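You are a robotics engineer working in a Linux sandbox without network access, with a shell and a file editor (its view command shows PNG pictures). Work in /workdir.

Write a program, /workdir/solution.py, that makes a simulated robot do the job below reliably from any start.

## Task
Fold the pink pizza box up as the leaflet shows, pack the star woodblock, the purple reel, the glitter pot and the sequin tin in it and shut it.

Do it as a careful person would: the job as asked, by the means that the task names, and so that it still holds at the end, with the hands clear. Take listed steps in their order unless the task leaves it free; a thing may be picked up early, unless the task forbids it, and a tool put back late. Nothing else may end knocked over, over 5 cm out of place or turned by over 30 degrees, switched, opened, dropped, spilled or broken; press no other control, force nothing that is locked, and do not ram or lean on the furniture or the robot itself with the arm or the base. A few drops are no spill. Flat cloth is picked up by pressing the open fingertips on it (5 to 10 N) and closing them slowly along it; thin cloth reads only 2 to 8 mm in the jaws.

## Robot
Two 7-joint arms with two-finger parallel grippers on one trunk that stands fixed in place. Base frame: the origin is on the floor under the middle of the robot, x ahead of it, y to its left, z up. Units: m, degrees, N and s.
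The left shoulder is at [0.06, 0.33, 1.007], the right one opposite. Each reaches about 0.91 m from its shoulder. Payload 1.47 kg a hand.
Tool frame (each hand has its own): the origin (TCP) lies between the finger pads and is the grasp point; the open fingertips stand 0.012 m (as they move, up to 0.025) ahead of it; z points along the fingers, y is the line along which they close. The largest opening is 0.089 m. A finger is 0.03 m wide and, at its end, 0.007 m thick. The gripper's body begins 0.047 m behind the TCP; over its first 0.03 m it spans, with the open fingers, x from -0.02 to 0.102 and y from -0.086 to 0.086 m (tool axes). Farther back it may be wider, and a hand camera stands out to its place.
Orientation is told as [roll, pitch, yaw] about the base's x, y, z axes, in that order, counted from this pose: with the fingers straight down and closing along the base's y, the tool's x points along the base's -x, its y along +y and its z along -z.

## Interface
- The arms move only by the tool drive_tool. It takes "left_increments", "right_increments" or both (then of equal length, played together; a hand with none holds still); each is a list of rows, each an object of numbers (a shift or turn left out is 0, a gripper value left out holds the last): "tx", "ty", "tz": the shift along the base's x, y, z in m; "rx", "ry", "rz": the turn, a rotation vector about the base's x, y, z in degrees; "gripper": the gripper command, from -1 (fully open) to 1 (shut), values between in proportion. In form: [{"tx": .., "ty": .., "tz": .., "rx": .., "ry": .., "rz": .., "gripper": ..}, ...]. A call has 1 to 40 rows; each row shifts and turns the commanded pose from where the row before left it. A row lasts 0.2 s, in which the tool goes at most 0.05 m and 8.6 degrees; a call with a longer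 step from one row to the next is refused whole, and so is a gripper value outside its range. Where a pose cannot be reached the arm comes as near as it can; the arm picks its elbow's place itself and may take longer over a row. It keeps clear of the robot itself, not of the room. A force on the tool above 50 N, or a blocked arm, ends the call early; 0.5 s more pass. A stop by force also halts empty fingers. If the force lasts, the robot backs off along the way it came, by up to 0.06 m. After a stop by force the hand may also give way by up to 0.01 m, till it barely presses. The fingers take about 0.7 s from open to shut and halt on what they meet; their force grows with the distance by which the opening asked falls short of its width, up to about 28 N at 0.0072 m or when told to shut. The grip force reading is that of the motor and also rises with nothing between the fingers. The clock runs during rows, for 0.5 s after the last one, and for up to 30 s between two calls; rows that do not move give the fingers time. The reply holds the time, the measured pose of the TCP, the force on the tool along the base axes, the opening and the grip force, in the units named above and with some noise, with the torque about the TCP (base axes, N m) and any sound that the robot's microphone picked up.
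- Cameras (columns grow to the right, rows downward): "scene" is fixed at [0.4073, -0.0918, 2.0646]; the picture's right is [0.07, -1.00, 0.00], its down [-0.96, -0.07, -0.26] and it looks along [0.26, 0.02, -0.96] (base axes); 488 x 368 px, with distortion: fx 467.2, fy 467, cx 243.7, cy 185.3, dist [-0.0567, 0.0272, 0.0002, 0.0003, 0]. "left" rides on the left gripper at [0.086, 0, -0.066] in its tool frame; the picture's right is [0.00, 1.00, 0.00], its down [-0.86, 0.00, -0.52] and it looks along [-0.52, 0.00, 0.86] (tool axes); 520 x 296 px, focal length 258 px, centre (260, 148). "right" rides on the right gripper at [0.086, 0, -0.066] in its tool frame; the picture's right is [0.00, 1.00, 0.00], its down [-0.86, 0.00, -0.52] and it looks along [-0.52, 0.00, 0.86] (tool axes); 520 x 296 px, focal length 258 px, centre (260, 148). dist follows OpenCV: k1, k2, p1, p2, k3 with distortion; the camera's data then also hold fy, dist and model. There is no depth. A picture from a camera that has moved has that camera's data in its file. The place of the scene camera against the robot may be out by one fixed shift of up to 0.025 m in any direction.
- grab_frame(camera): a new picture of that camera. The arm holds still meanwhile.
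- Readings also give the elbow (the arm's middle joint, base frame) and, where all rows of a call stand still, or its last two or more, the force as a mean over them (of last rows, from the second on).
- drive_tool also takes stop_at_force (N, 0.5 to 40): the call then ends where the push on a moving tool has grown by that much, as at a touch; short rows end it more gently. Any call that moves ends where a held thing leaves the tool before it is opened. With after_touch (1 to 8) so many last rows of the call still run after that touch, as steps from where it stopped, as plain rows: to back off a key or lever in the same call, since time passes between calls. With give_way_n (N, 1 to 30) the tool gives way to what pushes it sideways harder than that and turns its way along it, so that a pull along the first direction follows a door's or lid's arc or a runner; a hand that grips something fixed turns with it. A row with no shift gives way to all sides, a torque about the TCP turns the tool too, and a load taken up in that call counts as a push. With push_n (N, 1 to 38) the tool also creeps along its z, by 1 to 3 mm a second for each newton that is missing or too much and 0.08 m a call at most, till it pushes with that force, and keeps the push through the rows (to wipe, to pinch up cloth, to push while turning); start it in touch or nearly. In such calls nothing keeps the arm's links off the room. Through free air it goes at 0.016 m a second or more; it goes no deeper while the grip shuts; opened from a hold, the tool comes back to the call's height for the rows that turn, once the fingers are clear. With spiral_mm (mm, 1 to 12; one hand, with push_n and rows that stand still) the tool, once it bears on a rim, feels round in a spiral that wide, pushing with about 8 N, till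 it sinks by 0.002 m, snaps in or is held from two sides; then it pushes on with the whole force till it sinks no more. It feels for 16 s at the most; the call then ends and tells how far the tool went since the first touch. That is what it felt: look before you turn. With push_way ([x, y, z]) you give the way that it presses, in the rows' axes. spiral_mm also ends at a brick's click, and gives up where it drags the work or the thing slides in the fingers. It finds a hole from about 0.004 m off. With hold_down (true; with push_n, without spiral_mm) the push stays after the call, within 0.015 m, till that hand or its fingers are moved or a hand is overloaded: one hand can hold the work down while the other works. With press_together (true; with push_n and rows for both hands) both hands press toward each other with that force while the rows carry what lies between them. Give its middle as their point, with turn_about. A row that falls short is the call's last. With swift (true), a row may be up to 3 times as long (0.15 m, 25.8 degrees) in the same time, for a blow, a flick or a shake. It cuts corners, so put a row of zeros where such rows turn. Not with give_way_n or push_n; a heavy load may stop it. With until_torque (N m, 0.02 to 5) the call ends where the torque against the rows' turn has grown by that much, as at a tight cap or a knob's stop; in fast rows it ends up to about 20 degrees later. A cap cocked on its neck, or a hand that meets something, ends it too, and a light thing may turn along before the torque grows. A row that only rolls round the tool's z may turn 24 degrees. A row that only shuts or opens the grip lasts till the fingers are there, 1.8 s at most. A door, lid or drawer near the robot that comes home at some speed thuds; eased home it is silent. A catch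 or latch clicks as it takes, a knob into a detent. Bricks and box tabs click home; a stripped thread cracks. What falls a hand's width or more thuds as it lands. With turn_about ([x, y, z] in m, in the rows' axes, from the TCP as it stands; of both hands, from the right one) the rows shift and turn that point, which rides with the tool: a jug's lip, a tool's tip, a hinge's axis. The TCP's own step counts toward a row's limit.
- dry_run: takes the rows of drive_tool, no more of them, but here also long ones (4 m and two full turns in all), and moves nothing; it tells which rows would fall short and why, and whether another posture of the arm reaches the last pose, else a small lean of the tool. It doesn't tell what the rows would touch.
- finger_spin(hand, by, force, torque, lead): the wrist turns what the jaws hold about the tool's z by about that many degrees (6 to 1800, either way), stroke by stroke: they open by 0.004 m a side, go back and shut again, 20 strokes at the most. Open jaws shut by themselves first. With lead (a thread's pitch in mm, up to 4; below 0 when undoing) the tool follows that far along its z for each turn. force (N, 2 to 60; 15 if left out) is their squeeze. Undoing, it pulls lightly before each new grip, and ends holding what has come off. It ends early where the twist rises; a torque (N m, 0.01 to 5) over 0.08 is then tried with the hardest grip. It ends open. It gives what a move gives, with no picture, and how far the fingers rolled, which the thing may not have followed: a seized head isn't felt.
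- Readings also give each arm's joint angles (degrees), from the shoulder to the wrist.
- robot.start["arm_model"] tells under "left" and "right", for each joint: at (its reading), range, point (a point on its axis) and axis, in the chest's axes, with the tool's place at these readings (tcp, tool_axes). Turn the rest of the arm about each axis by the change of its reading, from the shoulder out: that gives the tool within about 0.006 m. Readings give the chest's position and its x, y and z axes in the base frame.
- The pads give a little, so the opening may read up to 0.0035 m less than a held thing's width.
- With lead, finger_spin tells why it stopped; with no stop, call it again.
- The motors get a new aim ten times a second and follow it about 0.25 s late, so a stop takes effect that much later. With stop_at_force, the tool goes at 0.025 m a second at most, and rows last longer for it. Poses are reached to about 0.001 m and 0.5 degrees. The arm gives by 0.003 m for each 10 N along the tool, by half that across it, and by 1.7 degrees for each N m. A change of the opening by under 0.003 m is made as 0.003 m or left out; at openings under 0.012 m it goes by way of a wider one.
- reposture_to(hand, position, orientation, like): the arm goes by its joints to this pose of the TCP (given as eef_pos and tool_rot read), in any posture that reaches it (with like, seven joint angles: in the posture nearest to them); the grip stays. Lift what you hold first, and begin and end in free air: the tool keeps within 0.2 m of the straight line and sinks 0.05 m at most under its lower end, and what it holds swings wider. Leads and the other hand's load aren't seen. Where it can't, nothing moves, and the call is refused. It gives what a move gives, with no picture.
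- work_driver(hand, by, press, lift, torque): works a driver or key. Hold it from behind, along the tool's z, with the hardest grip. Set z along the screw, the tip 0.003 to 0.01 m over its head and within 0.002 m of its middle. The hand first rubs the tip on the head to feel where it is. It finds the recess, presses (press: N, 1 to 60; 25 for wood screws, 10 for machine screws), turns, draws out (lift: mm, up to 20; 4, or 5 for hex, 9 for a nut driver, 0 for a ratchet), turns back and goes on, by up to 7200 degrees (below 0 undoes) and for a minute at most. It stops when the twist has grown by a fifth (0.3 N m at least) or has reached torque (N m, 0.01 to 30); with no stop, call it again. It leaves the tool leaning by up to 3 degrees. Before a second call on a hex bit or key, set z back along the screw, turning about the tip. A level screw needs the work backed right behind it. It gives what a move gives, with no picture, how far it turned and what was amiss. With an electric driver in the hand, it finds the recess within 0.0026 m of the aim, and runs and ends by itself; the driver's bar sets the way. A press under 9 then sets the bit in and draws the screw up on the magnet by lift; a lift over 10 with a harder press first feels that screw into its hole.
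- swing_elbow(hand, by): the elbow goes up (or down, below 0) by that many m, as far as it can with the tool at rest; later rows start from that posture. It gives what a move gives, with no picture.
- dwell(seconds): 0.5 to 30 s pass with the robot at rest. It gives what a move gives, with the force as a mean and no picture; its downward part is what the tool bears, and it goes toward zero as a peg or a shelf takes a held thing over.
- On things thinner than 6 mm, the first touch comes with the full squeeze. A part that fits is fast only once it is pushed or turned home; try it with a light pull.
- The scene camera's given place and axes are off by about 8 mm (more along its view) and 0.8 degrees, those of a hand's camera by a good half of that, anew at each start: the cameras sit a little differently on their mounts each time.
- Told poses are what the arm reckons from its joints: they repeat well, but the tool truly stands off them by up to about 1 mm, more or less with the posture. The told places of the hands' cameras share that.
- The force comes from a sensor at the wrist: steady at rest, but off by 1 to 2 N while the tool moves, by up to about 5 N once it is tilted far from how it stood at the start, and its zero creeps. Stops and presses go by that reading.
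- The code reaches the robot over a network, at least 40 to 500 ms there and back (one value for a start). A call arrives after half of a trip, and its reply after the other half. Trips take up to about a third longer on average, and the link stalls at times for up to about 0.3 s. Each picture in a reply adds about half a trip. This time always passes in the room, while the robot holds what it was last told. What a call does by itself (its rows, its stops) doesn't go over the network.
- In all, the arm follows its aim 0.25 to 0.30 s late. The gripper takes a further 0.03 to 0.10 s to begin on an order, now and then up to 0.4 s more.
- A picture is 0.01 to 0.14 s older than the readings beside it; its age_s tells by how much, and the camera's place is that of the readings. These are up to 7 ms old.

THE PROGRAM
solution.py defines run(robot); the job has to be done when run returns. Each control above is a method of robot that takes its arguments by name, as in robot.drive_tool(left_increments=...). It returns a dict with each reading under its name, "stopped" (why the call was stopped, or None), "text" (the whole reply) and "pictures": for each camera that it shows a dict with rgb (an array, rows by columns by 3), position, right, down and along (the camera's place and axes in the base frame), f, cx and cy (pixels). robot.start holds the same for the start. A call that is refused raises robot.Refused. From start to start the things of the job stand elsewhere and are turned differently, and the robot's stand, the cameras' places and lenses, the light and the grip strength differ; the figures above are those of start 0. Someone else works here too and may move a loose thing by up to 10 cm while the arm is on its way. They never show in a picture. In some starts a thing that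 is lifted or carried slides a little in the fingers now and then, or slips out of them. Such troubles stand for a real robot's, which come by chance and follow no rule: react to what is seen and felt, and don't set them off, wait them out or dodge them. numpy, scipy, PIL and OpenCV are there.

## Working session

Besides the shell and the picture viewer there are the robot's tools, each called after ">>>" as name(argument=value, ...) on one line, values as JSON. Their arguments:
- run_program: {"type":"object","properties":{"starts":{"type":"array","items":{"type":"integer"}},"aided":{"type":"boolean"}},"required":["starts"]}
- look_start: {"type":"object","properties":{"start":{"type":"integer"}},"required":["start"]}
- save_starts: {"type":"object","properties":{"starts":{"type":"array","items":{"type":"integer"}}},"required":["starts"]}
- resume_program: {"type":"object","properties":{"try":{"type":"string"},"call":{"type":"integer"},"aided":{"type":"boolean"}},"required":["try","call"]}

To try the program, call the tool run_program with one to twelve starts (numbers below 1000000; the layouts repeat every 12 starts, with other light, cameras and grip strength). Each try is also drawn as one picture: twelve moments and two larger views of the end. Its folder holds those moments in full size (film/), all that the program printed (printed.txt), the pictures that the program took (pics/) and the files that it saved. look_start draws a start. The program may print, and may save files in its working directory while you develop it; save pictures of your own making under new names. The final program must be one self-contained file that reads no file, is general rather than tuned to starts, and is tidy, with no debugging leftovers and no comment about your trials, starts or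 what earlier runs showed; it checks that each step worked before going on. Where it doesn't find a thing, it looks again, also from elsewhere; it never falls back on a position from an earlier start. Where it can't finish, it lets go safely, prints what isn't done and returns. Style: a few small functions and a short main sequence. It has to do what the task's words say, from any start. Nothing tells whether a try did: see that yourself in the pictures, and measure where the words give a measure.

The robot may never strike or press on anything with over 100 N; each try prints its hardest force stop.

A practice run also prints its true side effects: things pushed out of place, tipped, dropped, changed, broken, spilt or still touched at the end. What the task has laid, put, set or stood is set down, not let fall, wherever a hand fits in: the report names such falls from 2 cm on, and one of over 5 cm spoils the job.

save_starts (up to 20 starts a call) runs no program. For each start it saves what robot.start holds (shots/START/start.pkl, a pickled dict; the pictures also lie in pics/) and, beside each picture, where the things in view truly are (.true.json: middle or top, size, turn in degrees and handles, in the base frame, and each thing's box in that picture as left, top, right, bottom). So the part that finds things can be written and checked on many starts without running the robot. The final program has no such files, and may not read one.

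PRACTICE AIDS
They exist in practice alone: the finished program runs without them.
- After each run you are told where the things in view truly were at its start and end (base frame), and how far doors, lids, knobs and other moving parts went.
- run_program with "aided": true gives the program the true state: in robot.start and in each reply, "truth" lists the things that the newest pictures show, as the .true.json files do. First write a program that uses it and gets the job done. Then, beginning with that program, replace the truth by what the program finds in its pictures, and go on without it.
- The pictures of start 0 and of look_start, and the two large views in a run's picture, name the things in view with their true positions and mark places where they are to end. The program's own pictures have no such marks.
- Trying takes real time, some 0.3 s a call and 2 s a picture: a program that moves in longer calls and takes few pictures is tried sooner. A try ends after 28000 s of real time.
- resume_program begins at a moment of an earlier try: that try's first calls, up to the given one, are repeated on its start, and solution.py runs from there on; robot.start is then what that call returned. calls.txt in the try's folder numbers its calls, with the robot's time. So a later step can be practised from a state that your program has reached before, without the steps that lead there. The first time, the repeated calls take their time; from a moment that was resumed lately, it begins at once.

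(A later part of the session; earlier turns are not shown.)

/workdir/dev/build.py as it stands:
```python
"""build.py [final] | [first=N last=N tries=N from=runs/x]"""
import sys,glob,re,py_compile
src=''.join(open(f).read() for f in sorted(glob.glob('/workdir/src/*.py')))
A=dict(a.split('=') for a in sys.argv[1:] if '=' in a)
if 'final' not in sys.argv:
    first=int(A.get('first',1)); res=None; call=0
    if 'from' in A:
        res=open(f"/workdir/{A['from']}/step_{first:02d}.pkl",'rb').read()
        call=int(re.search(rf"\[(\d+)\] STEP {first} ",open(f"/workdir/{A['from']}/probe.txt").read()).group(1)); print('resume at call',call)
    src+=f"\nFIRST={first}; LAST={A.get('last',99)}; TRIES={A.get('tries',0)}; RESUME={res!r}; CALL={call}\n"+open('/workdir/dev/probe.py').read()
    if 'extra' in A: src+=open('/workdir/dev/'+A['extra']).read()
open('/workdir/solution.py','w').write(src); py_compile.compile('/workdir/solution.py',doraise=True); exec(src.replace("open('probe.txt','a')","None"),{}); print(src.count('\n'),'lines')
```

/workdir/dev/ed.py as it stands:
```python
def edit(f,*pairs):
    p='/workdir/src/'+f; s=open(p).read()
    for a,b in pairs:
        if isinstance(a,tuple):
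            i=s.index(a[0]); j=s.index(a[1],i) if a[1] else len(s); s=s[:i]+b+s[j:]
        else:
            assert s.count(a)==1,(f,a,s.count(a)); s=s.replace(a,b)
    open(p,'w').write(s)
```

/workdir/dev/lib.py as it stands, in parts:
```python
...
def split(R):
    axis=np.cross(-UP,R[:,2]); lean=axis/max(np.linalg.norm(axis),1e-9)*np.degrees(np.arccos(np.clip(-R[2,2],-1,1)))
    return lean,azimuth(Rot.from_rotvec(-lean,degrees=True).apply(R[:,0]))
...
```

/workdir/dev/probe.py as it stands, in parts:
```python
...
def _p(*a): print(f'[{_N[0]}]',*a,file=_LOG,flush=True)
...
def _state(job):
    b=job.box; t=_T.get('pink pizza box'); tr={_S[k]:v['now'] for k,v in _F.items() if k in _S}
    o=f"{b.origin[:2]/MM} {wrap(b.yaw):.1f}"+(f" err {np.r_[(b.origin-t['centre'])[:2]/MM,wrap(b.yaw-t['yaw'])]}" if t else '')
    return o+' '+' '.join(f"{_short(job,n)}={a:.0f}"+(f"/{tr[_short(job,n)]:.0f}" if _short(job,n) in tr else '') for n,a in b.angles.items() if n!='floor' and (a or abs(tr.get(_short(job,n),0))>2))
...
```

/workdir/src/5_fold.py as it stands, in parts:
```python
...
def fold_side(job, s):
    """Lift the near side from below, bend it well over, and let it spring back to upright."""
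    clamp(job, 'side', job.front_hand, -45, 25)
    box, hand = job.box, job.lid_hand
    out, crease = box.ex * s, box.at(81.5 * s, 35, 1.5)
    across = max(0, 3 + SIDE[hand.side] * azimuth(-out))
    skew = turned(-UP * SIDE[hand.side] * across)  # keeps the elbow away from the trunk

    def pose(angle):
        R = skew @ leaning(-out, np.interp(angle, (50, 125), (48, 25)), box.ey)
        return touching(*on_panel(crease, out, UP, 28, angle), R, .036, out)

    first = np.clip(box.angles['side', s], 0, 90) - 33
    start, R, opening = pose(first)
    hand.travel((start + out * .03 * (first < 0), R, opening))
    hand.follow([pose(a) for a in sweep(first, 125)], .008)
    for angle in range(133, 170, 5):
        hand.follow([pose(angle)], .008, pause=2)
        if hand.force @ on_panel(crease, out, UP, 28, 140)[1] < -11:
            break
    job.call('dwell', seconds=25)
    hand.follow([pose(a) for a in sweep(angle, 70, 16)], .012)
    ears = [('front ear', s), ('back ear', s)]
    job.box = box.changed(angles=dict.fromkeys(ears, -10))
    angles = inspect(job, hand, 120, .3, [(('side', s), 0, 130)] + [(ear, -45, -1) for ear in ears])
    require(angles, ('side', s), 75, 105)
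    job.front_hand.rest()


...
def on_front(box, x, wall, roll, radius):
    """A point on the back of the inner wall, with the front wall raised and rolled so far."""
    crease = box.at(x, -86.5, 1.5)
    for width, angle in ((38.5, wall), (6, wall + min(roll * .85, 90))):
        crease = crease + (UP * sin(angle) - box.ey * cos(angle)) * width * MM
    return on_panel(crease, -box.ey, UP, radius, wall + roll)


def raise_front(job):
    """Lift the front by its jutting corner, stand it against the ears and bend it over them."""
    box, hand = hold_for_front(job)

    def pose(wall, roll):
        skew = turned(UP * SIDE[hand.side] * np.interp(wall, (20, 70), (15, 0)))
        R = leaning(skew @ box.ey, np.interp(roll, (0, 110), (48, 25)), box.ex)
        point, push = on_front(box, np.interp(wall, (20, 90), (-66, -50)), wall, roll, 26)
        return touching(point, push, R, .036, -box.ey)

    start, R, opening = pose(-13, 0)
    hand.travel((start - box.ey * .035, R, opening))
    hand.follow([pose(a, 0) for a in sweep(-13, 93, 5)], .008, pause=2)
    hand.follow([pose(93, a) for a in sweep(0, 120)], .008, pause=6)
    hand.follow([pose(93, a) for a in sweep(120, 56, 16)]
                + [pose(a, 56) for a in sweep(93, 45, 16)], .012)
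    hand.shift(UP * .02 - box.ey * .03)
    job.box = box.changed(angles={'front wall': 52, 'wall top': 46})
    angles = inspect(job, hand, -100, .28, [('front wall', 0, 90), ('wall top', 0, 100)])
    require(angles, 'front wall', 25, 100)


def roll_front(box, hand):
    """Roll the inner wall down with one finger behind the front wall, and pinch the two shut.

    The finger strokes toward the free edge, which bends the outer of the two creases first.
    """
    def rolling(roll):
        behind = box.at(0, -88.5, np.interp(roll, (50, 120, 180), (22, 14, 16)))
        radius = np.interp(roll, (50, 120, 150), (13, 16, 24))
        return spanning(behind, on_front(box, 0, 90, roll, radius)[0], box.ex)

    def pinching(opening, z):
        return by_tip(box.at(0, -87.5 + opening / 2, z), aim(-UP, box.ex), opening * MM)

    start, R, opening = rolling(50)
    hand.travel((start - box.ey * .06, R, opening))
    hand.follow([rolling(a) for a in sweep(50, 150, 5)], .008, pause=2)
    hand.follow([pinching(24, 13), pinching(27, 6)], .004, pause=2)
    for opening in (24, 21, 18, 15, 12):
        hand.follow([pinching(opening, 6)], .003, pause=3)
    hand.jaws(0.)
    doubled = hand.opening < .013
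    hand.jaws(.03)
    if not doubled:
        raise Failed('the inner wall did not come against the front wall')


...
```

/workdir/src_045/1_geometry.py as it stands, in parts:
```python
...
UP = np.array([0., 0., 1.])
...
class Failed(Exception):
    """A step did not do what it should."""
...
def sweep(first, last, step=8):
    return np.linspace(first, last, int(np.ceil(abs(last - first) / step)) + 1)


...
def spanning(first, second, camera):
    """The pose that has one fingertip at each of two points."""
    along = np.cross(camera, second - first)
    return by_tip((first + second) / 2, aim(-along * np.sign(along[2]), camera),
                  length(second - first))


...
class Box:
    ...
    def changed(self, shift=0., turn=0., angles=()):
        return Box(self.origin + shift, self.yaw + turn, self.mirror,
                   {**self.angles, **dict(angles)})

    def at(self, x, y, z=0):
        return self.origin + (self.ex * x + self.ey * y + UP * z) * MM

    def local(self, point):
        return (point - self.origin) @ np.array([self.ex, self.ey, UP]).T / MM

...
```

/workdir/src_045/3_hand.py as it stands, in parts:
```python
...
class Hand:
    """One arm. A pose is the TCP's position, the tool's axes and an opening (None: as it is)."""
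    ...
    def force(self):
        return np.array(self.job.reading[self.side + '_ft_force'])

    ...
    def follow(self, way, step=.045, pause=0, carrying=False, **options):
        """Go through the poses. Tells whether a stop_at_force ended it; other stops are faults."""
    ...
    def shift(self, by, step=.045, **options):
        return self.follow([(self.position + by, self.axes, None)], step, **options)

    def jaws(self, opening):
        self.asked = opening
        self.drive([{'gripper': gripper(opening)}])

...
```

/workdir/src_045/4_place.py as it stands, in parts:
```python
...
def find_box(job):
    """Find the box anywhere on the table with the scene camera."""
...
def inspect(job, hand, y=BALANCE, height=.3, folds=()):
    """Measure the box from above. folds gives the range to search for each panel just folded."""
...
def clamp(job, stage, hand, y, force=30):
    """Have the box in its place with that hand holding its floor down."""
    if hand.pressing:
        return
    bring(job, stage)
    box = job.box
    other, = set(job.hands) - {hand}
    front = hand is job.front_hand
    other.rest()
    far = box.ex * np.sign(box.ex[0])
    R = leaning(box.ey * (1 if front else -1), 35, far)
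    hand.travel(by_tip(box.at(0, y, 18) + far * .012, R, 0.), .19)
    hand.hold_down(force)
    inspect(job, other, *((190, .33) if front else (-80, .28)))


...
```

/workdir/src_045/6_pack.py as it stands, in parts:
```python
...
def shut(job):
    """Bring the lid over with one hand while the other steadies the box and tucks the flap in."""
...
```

```bash
cd /workdir; python3 - <<'EOF'
import re,numpy as np
t=open('runs/046_start22/texts.txt').read().split('#### ')
for b in t:
    m=re.match(r'\[(\d+)\] (\w+) (.*)',b)
    if not m: continue
    n=int(m.group(1))
    if 94<=n<=106 or 137<=n<=148:
        f=lambda k: re.search(k+r': (\[.*?\]|\S+)',b).group(1) if re.search(k+':',b) else None
        print(n,m.group(2),m.group(3)[:40],'L',f('left_ft_force'),'R',f('right_ft_force'),f('right_eef_pos') if n<110 else f('left_eef_pos'))
EOF
grep -h -o "side turns from 90 (shut) to 0 (open) degrees[^;]*" -r runs/*/printed.txt | head -3; sed -n 8,16p runs/046_start22/probe.txt | cut -c1-200
```

```text
94 drive_tool {'right_increments': 15}  L [0.5, -0.9, 25.3] R [-0.5, 0.7, -0.2] [0.4289, 0.0482, 0.7947]
95 drive_tool {'right_increments': 10, 'stop_at_force' L [0.3, -0.8, 25.3] R [-0.7, 0.5, 0.0] [0.4276, 0.0472, 0.749]
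96 drive_tool {'right_increments': 24}  L [1.4, -1.6, 24.5] R [-7.2, 0.1, -0.8] [0.5003, 0.0401, 0.7969]
97 drive_tool {'right_increments': 3}  L [1.9, -1.8, 23.8] R [-5.6, -1.0, 0.8] [0.5068, 0.0406, 0.7956]
98 drive_tool {'right_increments': 3}  L [2.0, -1.8, 23.8] R [-3.6, -0.8, 3.3] [0.5082, 0.0407, 0.7944]
99 drive_tool {'right_increments': 3}  L [2.1, -1.8, 23.8] R [-4.4, -0.2, 5.8] [0.5093, 0.0407, 0.7925]
100 drive_tool {'right_increments': 3}  L [2.3, -1.8, 23.7] R [-6.9, -0.1, 7.6] [0.5086, 0.0401, 0.7888]
101 drive_tool {'right_increments': 3}  L [0.0, -0.8, 26.4] R [-10.5, -1.3, 10.6] [0.511, 0.04, 0.7873]
102 dwell {'seconds': 25}  L [1.1, -0.8, 25.8] R [-7.6, -0.6, 8.2] [0.5125, 0.0394, 0.786]
103 drive_tool {'right_increments': 7}  L [0.5, -0.5, 26.6] R [-0.4, 0.4, 0.2] [0.4665, 0.0416, 0.7899]
104 drive_tool {'right_increments': 16}  L [2.1, -1.6, 24.1] R [-0.5, 0.4, 0.3] [0.4942, -0.0513, 0.9399]
105 drive_tool {'right_increments': 1, 'stop_at_force': L [2.2, -1.7, 23.9] R [-0.3, 0.4, 0.0] [0.4937, -0.0528, 0.9391]
106 drive_tool {'right_increments': 1}  L [2.1, -1.6, 24.1] R [-0.2, 0.5, 0.2] [0.4937, -0.0527, 0.9392]
137 drive_tool {'left_increments': 15}  L [-0.1, -0.6, -0.1] R [0.5, 1.4, 25.3] [0.4294, -0.0382, 0.7952]
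138 drive_tool {'left_increments': 10, 'stop_at_force': L [0.0, -0.2, 0.1] R [0.5, 1.7, 25.3] [0.4276, -0.0384, 0.749]
139 drive_tool {'left_increments': 24}  L [-6.3, 0.7, -0.2] R [2.1, 2.2, 24.3] [0.5025, -0.0377, 0.797]
140 drive_tool {'left_increments': 3}  L [-5.8, 1.5, 1.3] R [2.5, 2.2, 24.2] [0.5074, -0.0378, 0.7936]
141 drive_tool {'left_increments': 3}  L [-5.8, 2.1, 2.5] R [2.6, 2.3, 24.2] [0.5098, -0.038, 0.7921]
142 drive_tool {'left_increments': 3}  L [-6.1, 3.1, 5.3] R [2.8, 2.3, 24.0] [0.5103, -0.0379, 0.7916]
143 drive_tool {'left_increments': 3}  L [-8.2, 4.5, 9.1] R [3.0, 2.2, 23.7] [0.5124, -0.0381, 0.7897]
144 dwell {'seconds': 25}  L [-5.9, 3.3, 7.6] R [3.1, 1.8, 23.8] [0.5135, -0.0383, 0.7892]
145 drive_tool {'left_increments': 6}  L [-0.1, 0.0, 0.4] R [3.5, 2.0, 23.3] [0.4673, -0.0392, 0.7911]
146 drive_tool {'left_increments': 16}  L [-0.2, -0.3, 0.1] R [2.8, 1.5, 23.9] [0.505, 0.0472, 0.9401]
147 drive_tool {'left_increments': 1, 'stop_at_force':  L [-0.1, -0.4, -0.2] R [2.2, 1.3, 24.8] [0.5045, 0.0474, 0.939]
148 drive_tool {'left_increments': 1}  L [-0.2, -0.1, -0.1] R [2.7, 1.4, 24.3] [0.5043, 0.0475, 0.9387]
[84] STEP 4 folding the first side [1] t=135
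[93]   inspect q0.90 [567.7  66.9] 173.0 err [-0.3 -0.1  0. ] 
[107]   inspect q0.79 [569.9  65.6] 174.6 err [-0.1 -0.4  0.6] Rs=89/88 Rfe=-12/-14 Rbe=-4/-14
[111] STEP 5 making room [False] t=211
[114] STEP 6 turning the blank [np.float64(0.0)] t=214
[118]   inspect q0.89 [563.7  66.6] 175.0 err [-0.3 -1.4 -0. ] Rs=89/87 Rfe=-13/-14 Rbe=-14/-14
[128] STEP 7 folding the second side [-1] t=242
[136]   inspect q0.91 [565.1 -72.4] 0.5 err [ 0.1 -0.4  0.5] Rs=88/88 Rfe=-14/-14 Rbe=-14/-14
[149]   inspect q0.79 [566.8 -73.3] -0.3 err [-0.2 -1.3 -0.3] Ls=86/85 Lfe=-9/-8 Lbe=-2/-8 Rs=88/87 Rfe=-14/-14 Rbe=-14/-14
```

```bash
cd /workdir; cat > /tmp/e2.py <<'EOF'
import sys; sys.path.insert(0,'/workdir/dev')
from ed import edit
edit('5_fold.py',
(('''    """Roll the inner wall down with one finger''','''    def pinching'''),
'''    """Roll the inner wall down with one finger behind the front wall, and pinch the two shut.

    The front wall is left leaning out a little, since pressed against the ears it jams them.
    """
    def rolling(roll):
        behind = box.at(0, -90.5, np.interp(roll, (50, 120, 180), (22, 14, 16)))
        return spanning(behind, on_front(box, 0, 88, roll, 24)[0], box.ex)

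'''),
('''    hand.follow([rolling(a) for a in sweep(50, 150, 5)], .008, pause=2)
''','''    if hand.follow([rolling(a) for a in sweep(50, 150, 5)], .008, pause=2, stop_at_force=25):
        raise Failed('the front wall jams on the ears')
'''),
('''        roll_front(box, hand)
''','''        roll_front(box, hand)
        job.box = box.changed(angles={'inner wall': 65})
'''),
('''    for angle in range(133, 170, 5):''','''    for angle in range(134, 170, 3):'''),
('''[1] < -11:''','''[1] < -14:'''),
('''    job.box = box.changed(angles={'front wall': 52, 'wall top': 46})
    angles = inspect(job, hand, -100, .28, [('front wall', 0, 90), ('wall top', 0, 100)])
''','''    job.box = box.changed(angles={'front wall': 52, 'wall top': 42, 'inner wall': 4})
    angles = inspect(job, hand, -10, .33, [('front wall', 0, 90), ('wall top', 0, 100)])
'''))
edit('4_place.py',('''    inspect(job, other, *((190, .33) if front else (-80, .28)))''','''    inspect(job, other, 190 if front else -10, .33)'''))
EOF
python3 /tmp/e2.py
cat > dev/x_lock4.py <<'EOF'

_drive=Hand.drive
def _d(self,rows,**k):
    r=_drive(self,rows,**k)
    if _STEP[0]==11 and self is self.job.front_hand and self.job.box.local(self.tip)[2]<45:
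        b=self.job.box; tr={n:round(_F[n]['now']) for n in ('front wall','wall top','inner wall','left side','right side','left front ear','right front ear') if n in _F}
        _p('    drv tip',b.local(self.tip),'open',self.opening,'F',np.array([self.force@b.ex,self.force@b.ey,self.force[2]]),list(tr.values()))
    return r
Hand.drive=_d
def pack_box(job): pass
EOF
(cat dev/x_lock4.py; cat <<'EOF'
_lock=lock_front
def lock_front(job):
    if not hasattr(job,'once'):
        job.once=1
        for h in job.hands: h.pressing=False; h.resting=True
        job.box=job.box.changed(angles={'inner wall':65,'wall top':42,('back ear',1):-1}); find_box(job); _p('found',_state(job))
    _lock(job)
EOF
) > dev/x_tmp.py; python3 dev/build.py first=11 last=11 tries=2 from=runs/046_start22 extra=x_tmp.py
```

```text
resume at call 217
1499 lines
```

>>> resume_program(try="045_start22", call=247, aided=true)

```text
start 22: the program ran to its end; ended at 667 s after 93 calls; force stops 0; side effects: none; picture: runs/053_start22/film.png
truly, at the start (base frame, m): pink pizza box middle [0.655, 0.031, 0.741], turned 169.0 degrees; star woodblock middle [0.769, 0.324, 0.752], turned -120.0 degrees; pink pizza box inside top [0.655, 0.029, 0.743], turned 169.0 degrees; purple reel middle [0.611, 0.269, 0.75], turned 140.0 degrees; glitter pot middle [0.691, 0.261, 0.752], turned -27.0 degrees; sequin tin middle [0.825, -0.307, 0.75], turned -12.0 degrees; pink pizza box right lid wing middle [0.526, -0.157, 0.741], turned to 0.0 degrees (shut 90.0, open 0.0); pink pizza box right front ear middle [0.577, 0.155, 0.741], turned to 0.0 degrees (shut 90.0, open 0.0); pink pizza box right back ear middle [0.537, -0.053, 0.741], turned to 0.0 degrees (shut 90.0, open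 0.0); pink pizza box lid middle [0.616, -0.172, 0.741], turned to 0.0 degrees (shut 90.0, open 0.0); pink pizza box lid flap middle [0.598, -0.266, 0.741], turned to 0.0 degrees (shut 90.0, open 0.0); pink pizza box right side middle [0.556, 0.05, 0.741], turned to 0.0 degrees (shut 90.0, open 0.0); pink pizza box inner wall middle [0.683, 0.179, 0.741], turned to 0.0 degrees (shut 90.0, open 0.0); pink pizza box wall top middle [0.679, 0.157, 0.741], turned to 0.0 degrees (shut 90.0, open 0.0); pink pizza box back wall middle [0.635, -0.073, 0.741], turned to -0.0 degrees (shut 90.0, open 0.0); pink pizza box front wall middle [0.675, 0.135, 0.741], turned to -0.0 degrees (shut 90.0, open 0.0)
truly, at the end (base frame, m): pink pizza box middle [0.511, -0.066, 0.741], turned -2.0 degrees; star woodblock middle [0.769, 0.324, 0.752], turned -120.0 degrees; pink pizza box inside top [0.511, -0.064, 0.743], turned -2.0 degrees; purple reel middle [0.571, 0.352, 0.75], turned 149.0 degrees; glitter pot middle [0.691, 0.261, 0.752], turned -27.0 degrees; sequin tin middle [0.825, -0.307, 0.75], turned -12.0 degrees; pink pizza box lid flap middle [0.523, 0.236, 0.742], turned to 0.0 degrees (shut 90.0, open 0.0); pink pizza box left front ear middle [0.448, -0.149, 0.762], turned to 84.9 degrees (shut 90.0, open 0.0); pink pizza box wall top middle [0.507, -0.175, 0.775], turned to 47.0 degrees (shut 90.0, open 0.0); pink pizza box left lid wing middle [0.428, 0.146, 0.742], turned to 0.0 degrees (shut 90.0, open 0.0); pink pizza box inner wall middle [0.508, -0.157, 0.784], turned to 63.9 degrees (shut 90.0, open 0.0); pink pizza box front wall middle [0.507, -0.164, 0.757], turned to 52.0 degrees (shut 90.0, open 0.0); pink pizza box lid middle [0.52, 0.14, 0.741], turned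 to -0.0 degrees (shut 90.0, open 0.0); pink pizza box right front ear middle [0.568, -0.154, 0.763], turned to 85.5 degrees (shut 90.0, open 0.0); pink pizza box left side middle [0.428, -0.063, 0.761], turned to 85.4 degrees (shut 90.0, open 0.0)
truly, parts that move: pink pizza box right lid wing turns from 90 (shut) to 0 (open) degrees: 0 at the start, 0 to 0 on the way, 0 at the end; pink pizza box right front ear turns from 90 (shut) to 0 (open) degrees: 0 at the start, 0 to 94.1 on the way, 85.5 at the end; pink pizza box right back ear turns from 90 (shut) to 0 (open) degrees: 0 at the start, -0.4 to 0 on the way, -0.4 at the end; pink pizza box lid turns from 90 (shut) to 0 (open) degrees: 0 at the start, 0 to 0 on the way, -0 at the end; pink pizza box lid flap turns from 90 (shut) to 0 (open) degrees: 0 at the start, 0 to 0 on the way, 0 at the end; pink pizza box right side turns from 90 (shut) to 0 (open) degrees: 0 at the start, 0 to 90.1 on the way, 84.3 at the end; pink pizza box inner wall turns from 90 (shut) to 0 (open) degrees: 0 at the start, 0 to 112.6 on the way, 63.9 at the end; pink pizza box wall top turns from 90 (shut) to 0 (open) degrees: 0 at the start, 0 to 82.7 on the way, 47 at the end
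locking the front wall: the tabs did not click into their slots
locking the front wall: the tabs did not click into their slots
Not done: locking the front wall, and what comes after it.
```

```bash
cd /workdir; cut -c1-200 runs/053_start22/probe.txt | head -40
```

```text
[217] STEP 11 locking the front wall [] t=505
[218] found [517.4 -65.6] -1.7 err [ 5.4 -0.6  1.3] fw=53/52 top=41/47 in=64/59 Ls=89/85 Lfe=90/85 Lbe=-4 Rs=92 Rfe=86/86 Rbe=-2
[226]   inspect q0.74 [515. -67.] -2.7 err [0.  0.  0.3] fw=55/52 top=41/47 in=62/59 Ls=86/85 Lfe=89/85 Lbe=-9/-8 Rs=85/84 Rfe=85/86 Rbe=0/-0
[228]     drv tip [  -0.5 -139.    41.7] open 0.0464 F [-1.5  1.  -0.3] [52, 47, 59, 85, 84, 85, 86]
[229]     drv tip [  0.8 -77.5  18.8] open 0.0238 F [1.2 3.  1.6] [86, 52, 94, 88, 88, 89, 89]
[230]     drv tip [ -1.1 -76.1   4.8] open 0.0277 F [ 0.2 -0.4  1. ] [86, 65, 86, 88, 88, 89, 89]
[231]     drv tip [ -1.1 -75.5   4.7] open 0.0252 F [-2.5 -1.  -3. ] [89, 64, 89, 87, 87, 89, 90]
[232]     drv tip [  0.  -77.    5.4] open 0.022 F [-2.6 -0.9 -3.6] [89, 64, 95, 87, 86, 90, 90]
[233]     drv tip [  0.5 -78.2   6.1] open 0.0194 F [-1.8 -1.7 -4.3] [89, 64, 100, 87, 86, 90, 90]
[234]     drv tip [  0.6 -80.1   6.5] open 0.0158 F [-2.2 -1.8 -3.3] [89, 65, 104, 87, 87, 90, 90]
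[235]     drv tip [  0.9 -81.2   6.9] open 0.0133 F [ 0.9 -1.3 -1.2] [89, 67, 107, 87, 87, 90, 90]
[236]     drv tip [  0.8 -82.8   6.8] open 0.0094 F [ 0.2 -2.3 -1.2] [90, 68, 112, 88, 88, 90, 90]
[237]     drv tip [ -0.2 -80.5   7.5] open 0.0299 F [-1.8  2.7  0.1] [87, 67, 91, 88, 88, 89, 89]
[240]     drv tip [ -0.  -81.8  44.9] open 0.0 F [-0.4 -0.2  0.6] [51, 50, 68, 85, 84, 85, 86]
[241]     drv tip [ -0.1 -78.2  40.2] open 0.0 F [-5.9  2.3 13.8] [55, 51, 74, 90, 90, 87, 90]
[245]     drv tip [-44.6 -82.4  44.8] open 0.0 F [-0.3 -0.   0.2] [51, 50, 69, 85, 84, 84, 86]
[246]     drv tip [-44.4 -79.   40.3] open 0.0 F [-6.   1.5 14.2] [55, 51, 74, 90, 90, 87, 91]
[251]     drv tip [ 46.2 -78.9  40.2] open 0.0 F [-6.4  1.7 13.9] [55, 51, 74, 90, 90, 87, 90]
[252]     drv tip [ 45.3 -82.1  44.8] open 0.0 F [-0.6  0.2  0.3] [52, 51, 67, 86, 84, 85, 86]
[253] !!!! the tabs did not click into their slots [[16.1, 35.2, 16.0, 111.9, 56.7, 26.9, -24.1], [46.0, 19.6, -28.5, 111.4, 11.7, 52.0, 14.3]]
[261]     drv tip [-0.2  9.  31.8] open 0.0 F [-0.8  0.8  0.1] [52, 47, 62, 85, 84, 85, 86]
[262]     drv tip [ 0.4 10.1 14.8] open 0.0 F [-0.5  0.8  0. ] [52, 47, 62, 85, 84, 85, 86]
[263]     drv tip [ 0.5 10.7  6.6] open 0.0 F [-0.5  0.6  1.1] [52, 47, 62, 85, 84, 85, 86]
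[264]     drv tip [7.5 5.5 6.2] open 0.0 F [-4.3  2.9  9.5] [52, 47, 62, 85, 84, 85, 86]
[265]     drv tip [ 7.3  1.3 12.3] open 0.0 F [-0.7  1.2 -0.2] [52, 47, 62, 85, 84, 85, 86]
[277]   inspect q0.74 [518.2 -71.2] -2.4 err [ 0.2 -0.2 -0.4] fw=55/52 top=41/47 in=65/62 Ls=86/85 Lfe=88/85 Lbe=-8/-8 Rs=85/84 Rfe=85/86 Rbe=0/-0
[279]     drv tip [  -0.3 -138.3   41.3] open 0.0464 F [-1.2  1.2  0.1] [52, 47, 62, 85, 84, 85, 86]
[280]    >> stopped in row 30 (right hand): the held thing left the tool; the commanded pose is now the measured one
[280]     drv tip [  0.6 -76.8  19.3] open 0.0245 F [1.1 1.9 0.5] [84, 52, 93, 89, 89, 89, 89]
[281]     drv tip [  0.4 -74.7   5.9] open 0.0277 F [-0.1 -1.3  1.5] [88, 63, 87, 86, 86, 89, 90]
[282]     drv tip [  0.3 -75.2   5.4] open 0.0248 F [ 1.6 -0.3  0.3] [89, 62, 91, 86, 86, 90, 91]
[283]     drv tip [ -0.4 -77.1   5.7] open 0.022 F [ 1.7 -0.   0.3] [88, 62, 97, 86, 86, 89, 89]
[284]     drv tip [ -0.3 -78.    5.8] open 0.0191 F [2.2 0.2 0. ] [89, 62, 101, 86, 86, 89, 89]
[285]     drv tip [ -0.6 -79.9   6.4] open 0.0155 F [-0.9  2.2  0.1] [89, 64, 106, 87, 87, 89, 89]
[286]     drv tip [  0.4 -81.2   6.7] open 0.0122 F [-2.9  2.8  0.5] [90, 66, 109, 87, 87, 90, 90]
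[287]     drv tip [  0.2 -82.7   6.5] open 0.0094 F [-1.2 -0.9  0. ] [90, 67, 113, 88, 88, 90, 90]
[288]     drv tip [  0.6 -81.    7.4] open 0.0302 F [-0.2  2.5  0.6] [88, 66, 93, 88, 88, 89, 89]
[292]     drv tip [ -0.4 -79.   40.2] open 0.0 F [-6.2  2.1 13.8] [55, 51, 75, 90, 90, 87, 90]
[297]     drv tip [-45.  -78.9  40.6] open 0.0 F [-5.7  2.4 13.9] [54, 50, 75, 90, 90, 87, 90]
[302]     drv tip [ 45.6 -78.5  40.6] open 0.0 F [-5.1  2.4 11.6] [55, 51, 75, 90, 90, 87, 88]
```

```bash
cd /workdir; cat > /tmp/e3.py <<'EOF'
import sys; sys.path.insert(0,'/workdir/dev')
from ed import edit
edit('5_fold.py',
('''    doubled = hand.opening < .013
''','''    doubled = hand.opening < .013
    if doubled:  # the pinch draws the inner wall down, and with it the tabs into their slots
        hand.shift(-UP * .012, .002, pause=2, stop_at_force=30)
'''))
EOF
python3 /tmp/e3.py; python3 dev/build.py first=11 last=11 tries=1 from=runs/046_start22 extra=x_tmp.py
```

```text
resume at call 217
1501 lines
```

>>> resume_program(try="045_start22", call=247, aided=true)

```text
start 22: the program ran to its end; ended at 572 s after 38 calls; force stops 0; side effects: none; picture: runs/054_start22/film.png
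truly, at the start (base frame, m): pink pizza box middle [0.655, 0.031, 0.741], turned 169.0 degrees; star woodblock middle [0.769, 0.324, 0.752], turned -120.0 degrees; pink pizza box inside top [0.655, 0.029, 0.743], turned 169.0 degrees; purple reel middle [0.611, 0.269, 0.75], turned 140.0 degrees; glitter pot middle [0.691, 0.261, 0.752], turned -27.0 degrees; sequin tin middle [0.825, -0.307, 0.75], turned -12.0 degrees; pink pizza box right lid wing middle [0.526, -0.157, 0.741], turned to 0.0 degrees (shut 90.0, open 0.0); pink pizza box right front ear middle [0.577, 0.155, 0.741], turned to 0.0 degrees (shut 90.0, open 0.0); pink pizza box right back ear middle [0.537, -0.053, 0.741], turned to 0.0 degrees (shut 90.0, open 0.0); pink pizza box lid middle [0.616, -0.172, 0.741], turned to 0.0 degrees (shut 90.0, open 0.0); pink pizza box lid flap middle [0.598, -0.266, 0.741], turned to 0.0 degrees (shut 90.0, open 0.0); pink pizza box right side middle [0.556, 0.05, 0.741], turned to 0.0 degrees (shut 90.0, open 0.0); pink pizza box inner wall middle [0.683, 0.179, 0.741], turned to 0.0 degrees (shut 90.0, open 0.0); pink pizza box wall top middle [0.679, 0.157, 0.741], turned to 0.0 degrees (shut 90.0, open 0.0); pink pizza box back wall middle [0.635, -0.073, 0.741], turned to -0.0 degrees (shut 90.0, open 0.0); pink pizza box front wall middle [0.675, 0.135, 0.741], turned to -0.0 degrees (shut 90.0, open 0.0)
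truly, at the end (base frame, m): pink pizza box middle [0.507, -0.062, 0.741], turned -3.0 degrees; star woodblock middle [0.769, 0.324, 0.752], turned -120.0 degrees; pink pizza box inside top [0.508, -0.061, 0.743], turned -3.0 degrees; purple reel middle [0.571, 0.352, 0.75], turned 149.0 degrees; glitter pot middle [0.691, 0.261, 0.752], turned -27.0 degrees; sequin tin middle [0.825, -0.307, 0.75], turned -12.0 degrees; pink pizza box lid flap middle [0.523, 0.24, 0.742], turned to 0.0 degrees (shut 90.0, open 0.0); pink pizza box left front ear middle [0.445, -0.143, 0.761], turned to 89.5 degrees (shut 90.0, open 0.0); pink pizza box left lid wing middle [0.427, 0.151, 0.742], turned to 0.0 degrees (shut 90.0, open 0.0); pink pizza box wall top middle [0.503, -0.146, 0.78], turned to 81.2 degrees (shut 90.0, open 0.0); pink pizza box front wall middle [0.503, -0.149, 0.761], turned to 89.3 degrees (shut 90.0, open 0.0); pink pizza box inner wall middle [0.503, -0.142, 0.762], turned to 97.6 degrees (shut 90.0, open 0.0); pink pizza box lid middle [0.518, 0.144, 0.741], turned to 0.0 degrees (shut 90.0, open 0.0); pink pizza box right front ear middle [0.562, -0.149, 0.761], turned to 89.5 degrees (shut 90.0, open 0.0); pink pizza box left side middle [0.426, -0.058, 0.761], turned to 88.4 degrees (shut 90.0, open 0.0)
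truly, parts that move: pink pizza box right lid wing turns from 90 (shut) to 0 (open) degrees: 0 at the start, 0 to 0 on the way, 0 at the end; pink pizza box right front ear turns from 90 (shut) to 0 (open) degrees: 0 at the start, 0 to 91 on the way, 89.5 at the end; pink pizza box right back ear turns from 90 (shut) to 0 (open) degrees: 0 at the start, -0.4 to 0 on the way, -0.4 at the end; pink pizza box lid turns from 90 (shut) to 0 (open) degrees: 0 at the start, -0.1 to 0 on the way, 0 at the end; pink pizza box lid flap turns from 90 (shut) to 0 (open) degrees: 0 at the start, 0 to 0 on the way, 0 at the end; pink pizza box right side turns from 90 (shut) to 0 (open) degrees: 0 at the start, 0 to 88.4 on the way, 88.4 at the end; pink pizza box inner wall turns from 90 (shut) to 0 (open) degrees: 0 at the start, 0 to 110.5 on the way, 97.6 at the end; pink pizza box wall top turns from 90 (shut) to 0 (open) degrees: 0 at the start, 0 to 81.2 on the way, 81.2 at the end
The box is folded, packed and shut.
```

```bash
cd /workdir; cut -c1-220 runs/054_start22/probe.txt | sed -n 9,30p
```

```text
[233]     drv tip [  0.1 -76.4   6.2] open 0.0223 F [-1.8  0.4 -0.5] [88, 95, 86, 86, 90, 90]
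[234]     drv tip [ -0.  -78.4   6.7] open 0.0191 F [-1.9  1.8  0. ] [89, 101, 86, 86, 89, 89]
[235]     drv tip [  0.4 -79.9   7.3] open 0.0158 F [0.3 2.9 0.2] [89, 104, 87, 87, 89, 89]
[236]     drv tip [ -0.2 -81.3   6.5] open 0.0119 F [0.5 3.2 1.1] [90, 108, 87, 87, 90, 90]
[237]     drv tip [ -0.3 -82.7   5.9] open 0.0094 F [ 1.8  1.  -0.2] [90, 110, 88, 88, 90, 90]
[238]     drv tip [ -0.2 -82.6   5.6] open 0.0094 F [-10.4  -4.2  25.5] [90, 110, 88, 88, 90, 90]
[239]     drv tip [ -0.8 -82.5   4. ] open 0.0299 F [-0.5  0.6  0.3] [90, 108, 88, 88, 90, 90]
[242]     drv tip [ -0.9 -81.1  43.1] open 0.0 F [-0.2  0.2 -0.2] [90, 104, 88, 88, 90, 90]
[243]    >> heard: click, click
[243]     drv tip [  0.1 -79.8  41.4] open 0.0 F [-6.5 -1.3 15.1] [91, 98, 88, 88, 91, 91]
[249]   inspect q0.67 [514.5 -66. ] -2.9 err [0.5 1.  0.1] fw=89/89 top=82/81 in=97/98 Ls=89/88 Lfe=89/90 Lbe=-8/-8 Rs=89/88 Rfe=89/90 Rbe=2/-0
```

```bash
cd /workdir; cat > /tmp/e4.py <<'EOF'
import sys; sys.path.insert(0,'/workdir/dev')
from ed import edit
edit('5_fold.py',
(('''    hand.follow([pinching(24, 13), pinching(27, 6)]''','''    hand.jaws(0.)
    doubled'''),
'''    for opening, z in ((24, 16), (21, 15), (18, 14), (15, 12), (12, 10), (12, 7)):
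        hand.follow([pinching(opening, z)], .003, pause=3)
'''),
('pause=2, stop_at_force=30)','pause=2, stop_at_force=33)'))
EOF
python3 /tmp/e4.py; python3 dev/build.py first=11 last=11 tries=1 from=runs/046_start22 extra=x_tmp.py
```

```text
resume at call 217
1500 lines
```

>>> resume_program(try="045_start22", call=247, aided=true)

```text
start 22: the program ran to its end; ended at 571 s after 38 calls; force stops 0; side effects: none; picture: runs/055_start22/film.png
truly, at the start (base frame, m): pink pizza box middle [0.655, 0.031, 0.741], turned 169.0 degrees; star woodblock middle [0.769, 0.324, 0.752], turned -120.0 degrees; pink pizza box inside top [0.655, 0.029, 0.743], turned 169.0 degrees; purple reel middle [0.611, 0.269, 0.75], turned 140.0 degrees; glitter pot middle [0.691, 0.261, 0.752], turned -27.0 degrees; sequin tin middle [0.825, -0.307, 0.75], turned -12.0 degrees; pink pizza box right lid wing middle [0.526, -0.157, 0.741], turned to 0.0 degrees (shut 90.0, open 0.0); pink pizza box right front ear middle [0.577, 0.155, 0.741], turned to 0.0 degrees (shut 90.0, open 0.0); pink pizza box right back ear middle [0.537, -0.053, 0.741], turned to 0.0 degrees (shut 90.0, open 0.0); pink pizza box lid middle [0.616, -0.172, 0.741], turned to 0.0 degrees (shut 90.0, open 0.0); pink pizza box lid flap middle [0.598, -0.266, 0.741], turned to 0.0 degrees (shut 90.0, open 0.0); pink pizza box right side middle [0.556, 0.05, 0.741], turned to 0.0 degrees (shut 90.0, open 0.0); pink pizza box inner wall middle [0.683, 0.179, 0.741], turned to 0.0 degrees (shut 90.0, open 0.0); pink pizza box wall top middle [0.679, 0.157, 0.741], turned to 0.0 degrees (shut 90.0, open 0.0); pink pizza box back wall middle [0.635, -0.073, 0.741], turned to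 -0.0 degrees (shut 90.0, open 0.0); pink pizza box front wall middle [0.675, 0.135, 0.741], turned to -0.0 degrees (shut 90.0, open 0.0)
truly, at the end (base frame, m): pink pizza box middle [0.507, -0.062, 0.741], turned -3.0 degrees; star woodblock middle [0.769, 0.324, 0.752], turned -120.0 degrees; pink pizza box inside top [0.507, -0.06, 0.743], turned -3.0 degrees; purple reel middle [0.571, 0.352, 0.75], turned 149.0 degrees; glitter pot middle [0.691, 0.261, 0.752], turned -27.0 degrees; sequin tin middle [0.825, -0.307, 0.75], turned -12.0 degrees; pink pizza box lid flap middle [0.523, 0.24, 0.742], turned to 0.0 degrees (shut 90.0, open 0.0); pink pizza box left lid wing middle [0.427, 0.152, 0.742], turned to 0.0 degrees (shut 90.0, open 0.0); pink pizza box left front ear middle [0.444, -0.142, 0.761], turned to 89.5 degrees (shut 90.0, open 0.0); pink pizza box wall top middle [0.503, -0.145, 0.78], turned to 81.1 degrees (shut 90.0, open 0.0); pink pizza box front wall middle [0.503, -0.149, 0.761], turned to 89.3 degrees (shut 90.0, open 0.0); pink pizza box inner wall middle [0.503, -0.141, 0.762], turned to 97.7 degrees (shut 90.0, open 0.0); pink pizza box lid middle [0.518, 0.144, 0.742], turned to -0.0 degrees (shut 90.0, open 0.0); pink pizza box right front ear middle [0.561, -0.148, 0.761], turned to 89.5 degrees (shut 90.0, open 0.0); pink pizza box left side middle [0.425, -0.058, 0.761], turned to 88.4 degrees (shut 90.0, open 0.0)
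truly, parts that move: pink pizza box right lid wing turns from 90 (shut) to 0 (open) degrees: 0 at the start, 0 to 0 on the way, 0 at the end; pink pizza box right front ear turns from 90 (shut) to 0 (open) degrees: 0 at the start, 0 to 91.5 on the way, 89.5 at the end; pink pizza box right back ear turns from 90 (shut) to 0 (open) degrees: 0 at the start, -0.4 to 0 on the way, -0.4 at the end; pink pizza box lid turns from 90 (shut) to 0 (open) degrees: 0 at the start, 0 to 0 on the way, -0 at the end; pink pizza box lid flap turns from 90 (shut) to 0 (open) degrees: 0 at the start, 0 to 0 on the way, 0 at the end; pink pizza box right side turns from 90 (shut) to 0 (open) degrees: 0 at the start, 0 to 88.4 on the way, 88.4 at the end; pink pizza box inner wall turns from 90 (shut) to 0 (open) degrees: 0 at the start, 0 to 109.7 on the way, 97.7 at the end; pink pizza box wall top turns from 90 (shut) to 0 (open) degrees: 0 at the start, 0 to 81.1 on the way, 81.1 at the end
The box is folded, packed and shut.
```

```bash
cd /workdir; cut -c1-220 runs/055_start22/probe.txt | sed -n 4,30p
```

```text
[229]     drv tip [  -0.2 -138.6   41.6] open 0.0464 F [-1.2  1.3  0.5] [52, 59, 85, 84, 85, 86]
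[230]    >> stopped in row 30 (right hand): the held thing left the tool; the commanded pose is now the measured one
[230]     drv tip [  0.4 -77.1  19.2] open 0.0238 F [1.2 1.7 0. ] [85, 93, 88, 88, 89, 89]
[231]     drv tip [  0.1 -76.   16.8] open 0.0238 F [ 0.1 -1.3  1.6] [89, 88, 86, 86, 90, 90]
[232]     drv tip [  0.1 -76.8  15.2] open 0.0216 F [-0.6 -1.6  3.9] [90, 90, 86, 86, 91, 92]
[233]     drv tip [  0.1 -78.1  14.5] open 0.0187 F [-0.4 -1.4  3.5] [90, 95, 86, 86, 91, 91]
[234]     drv tip [  0.6 -79.9  12.2] open 0.0155 F [-0.9 -1.2  4.1] [89, 99, 87, 87, 90, 90]
[235]     drv tip [  0.6 -81.4  10.8] open 0.013 F [ 0.3 -0.7  4.6] [89, 103, 87, 87, 90, 90]
[236]     drv tip [  0.2 -80.9   7.4] open 0.0133 F [-0.6 -0.4  5.9] [89, 103, 87, 87, 90, 90]
[237]     drv tip [  0.3 -82.6   7.3] open 0.0094 F [ 0.  -2.3  5.5] [90, 110, 88, 88, 90, 90]
[238]     drv tip [  0.5 -82.4   6.3] open 0.0094 F [-9.6 -6.7 28.8] [90, 107, 88, 88, 90, 90]
[239]     drv tip [  0.2 -82.6   6.6] open 0.0302 F [-0.3  0.7 -0.1] [90, 105, 88, 88, 90, 90]
[242]     drv tip [ -0.7 -81.9  42.8] open 0.0 F [-0.5  0.3 -0.5] [89, 103, 88, 88, 90, 90]
[243]    >> heard: click, click
[243]     drv tip [  0.6 -80.6  41.4] open 0.0 F [-6.2 -1.3 13.5] [91, 98, 88, 88, 91, 91]
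[249]   inspect q0.70 [514.5 -66.3] -2.8 err [0.5 0.7 0.2] fw=90/89 top=82/81 in=97/98 Ls=89/88 Lfe=89/90 Lbe=-8/-8 Rs=89/88 Rfe=89/90 Rbe=1/-0
```

```bash
cd /workdir; python3 dev/dry.py 2>&1 | tail -2 | cut -c1-200; python3 dev/build.py final; awk 'length>100' solution.py | head; md5sum solution.py; rm -rf src_056; cp -r src src_056
```

```text
0.531 fold_side1:r467/l514 !the blank di turn_round0:l677/r284 fold_side-1:r514/l467 fold_ear-1:l499/r418 fold_ear1:r583 raise_front:r394 !the tabs did lock_front:r516 fold_ear-1:r531/l524 fold_ear1:l
0.57 fold_side1:r497/l551 !the blank di turn_round0:l677/r284 fold_side-1:r551/l497 fold_ear-1:l534/r455 fold_ear1:r620 raise_front:r432 !the tabs did lock_front:r553 fold_ear-1:r566/l557 fold_ear1:l6
1419 lines
044c91f4dc733d2db897ee420d146b93  solution.py
```

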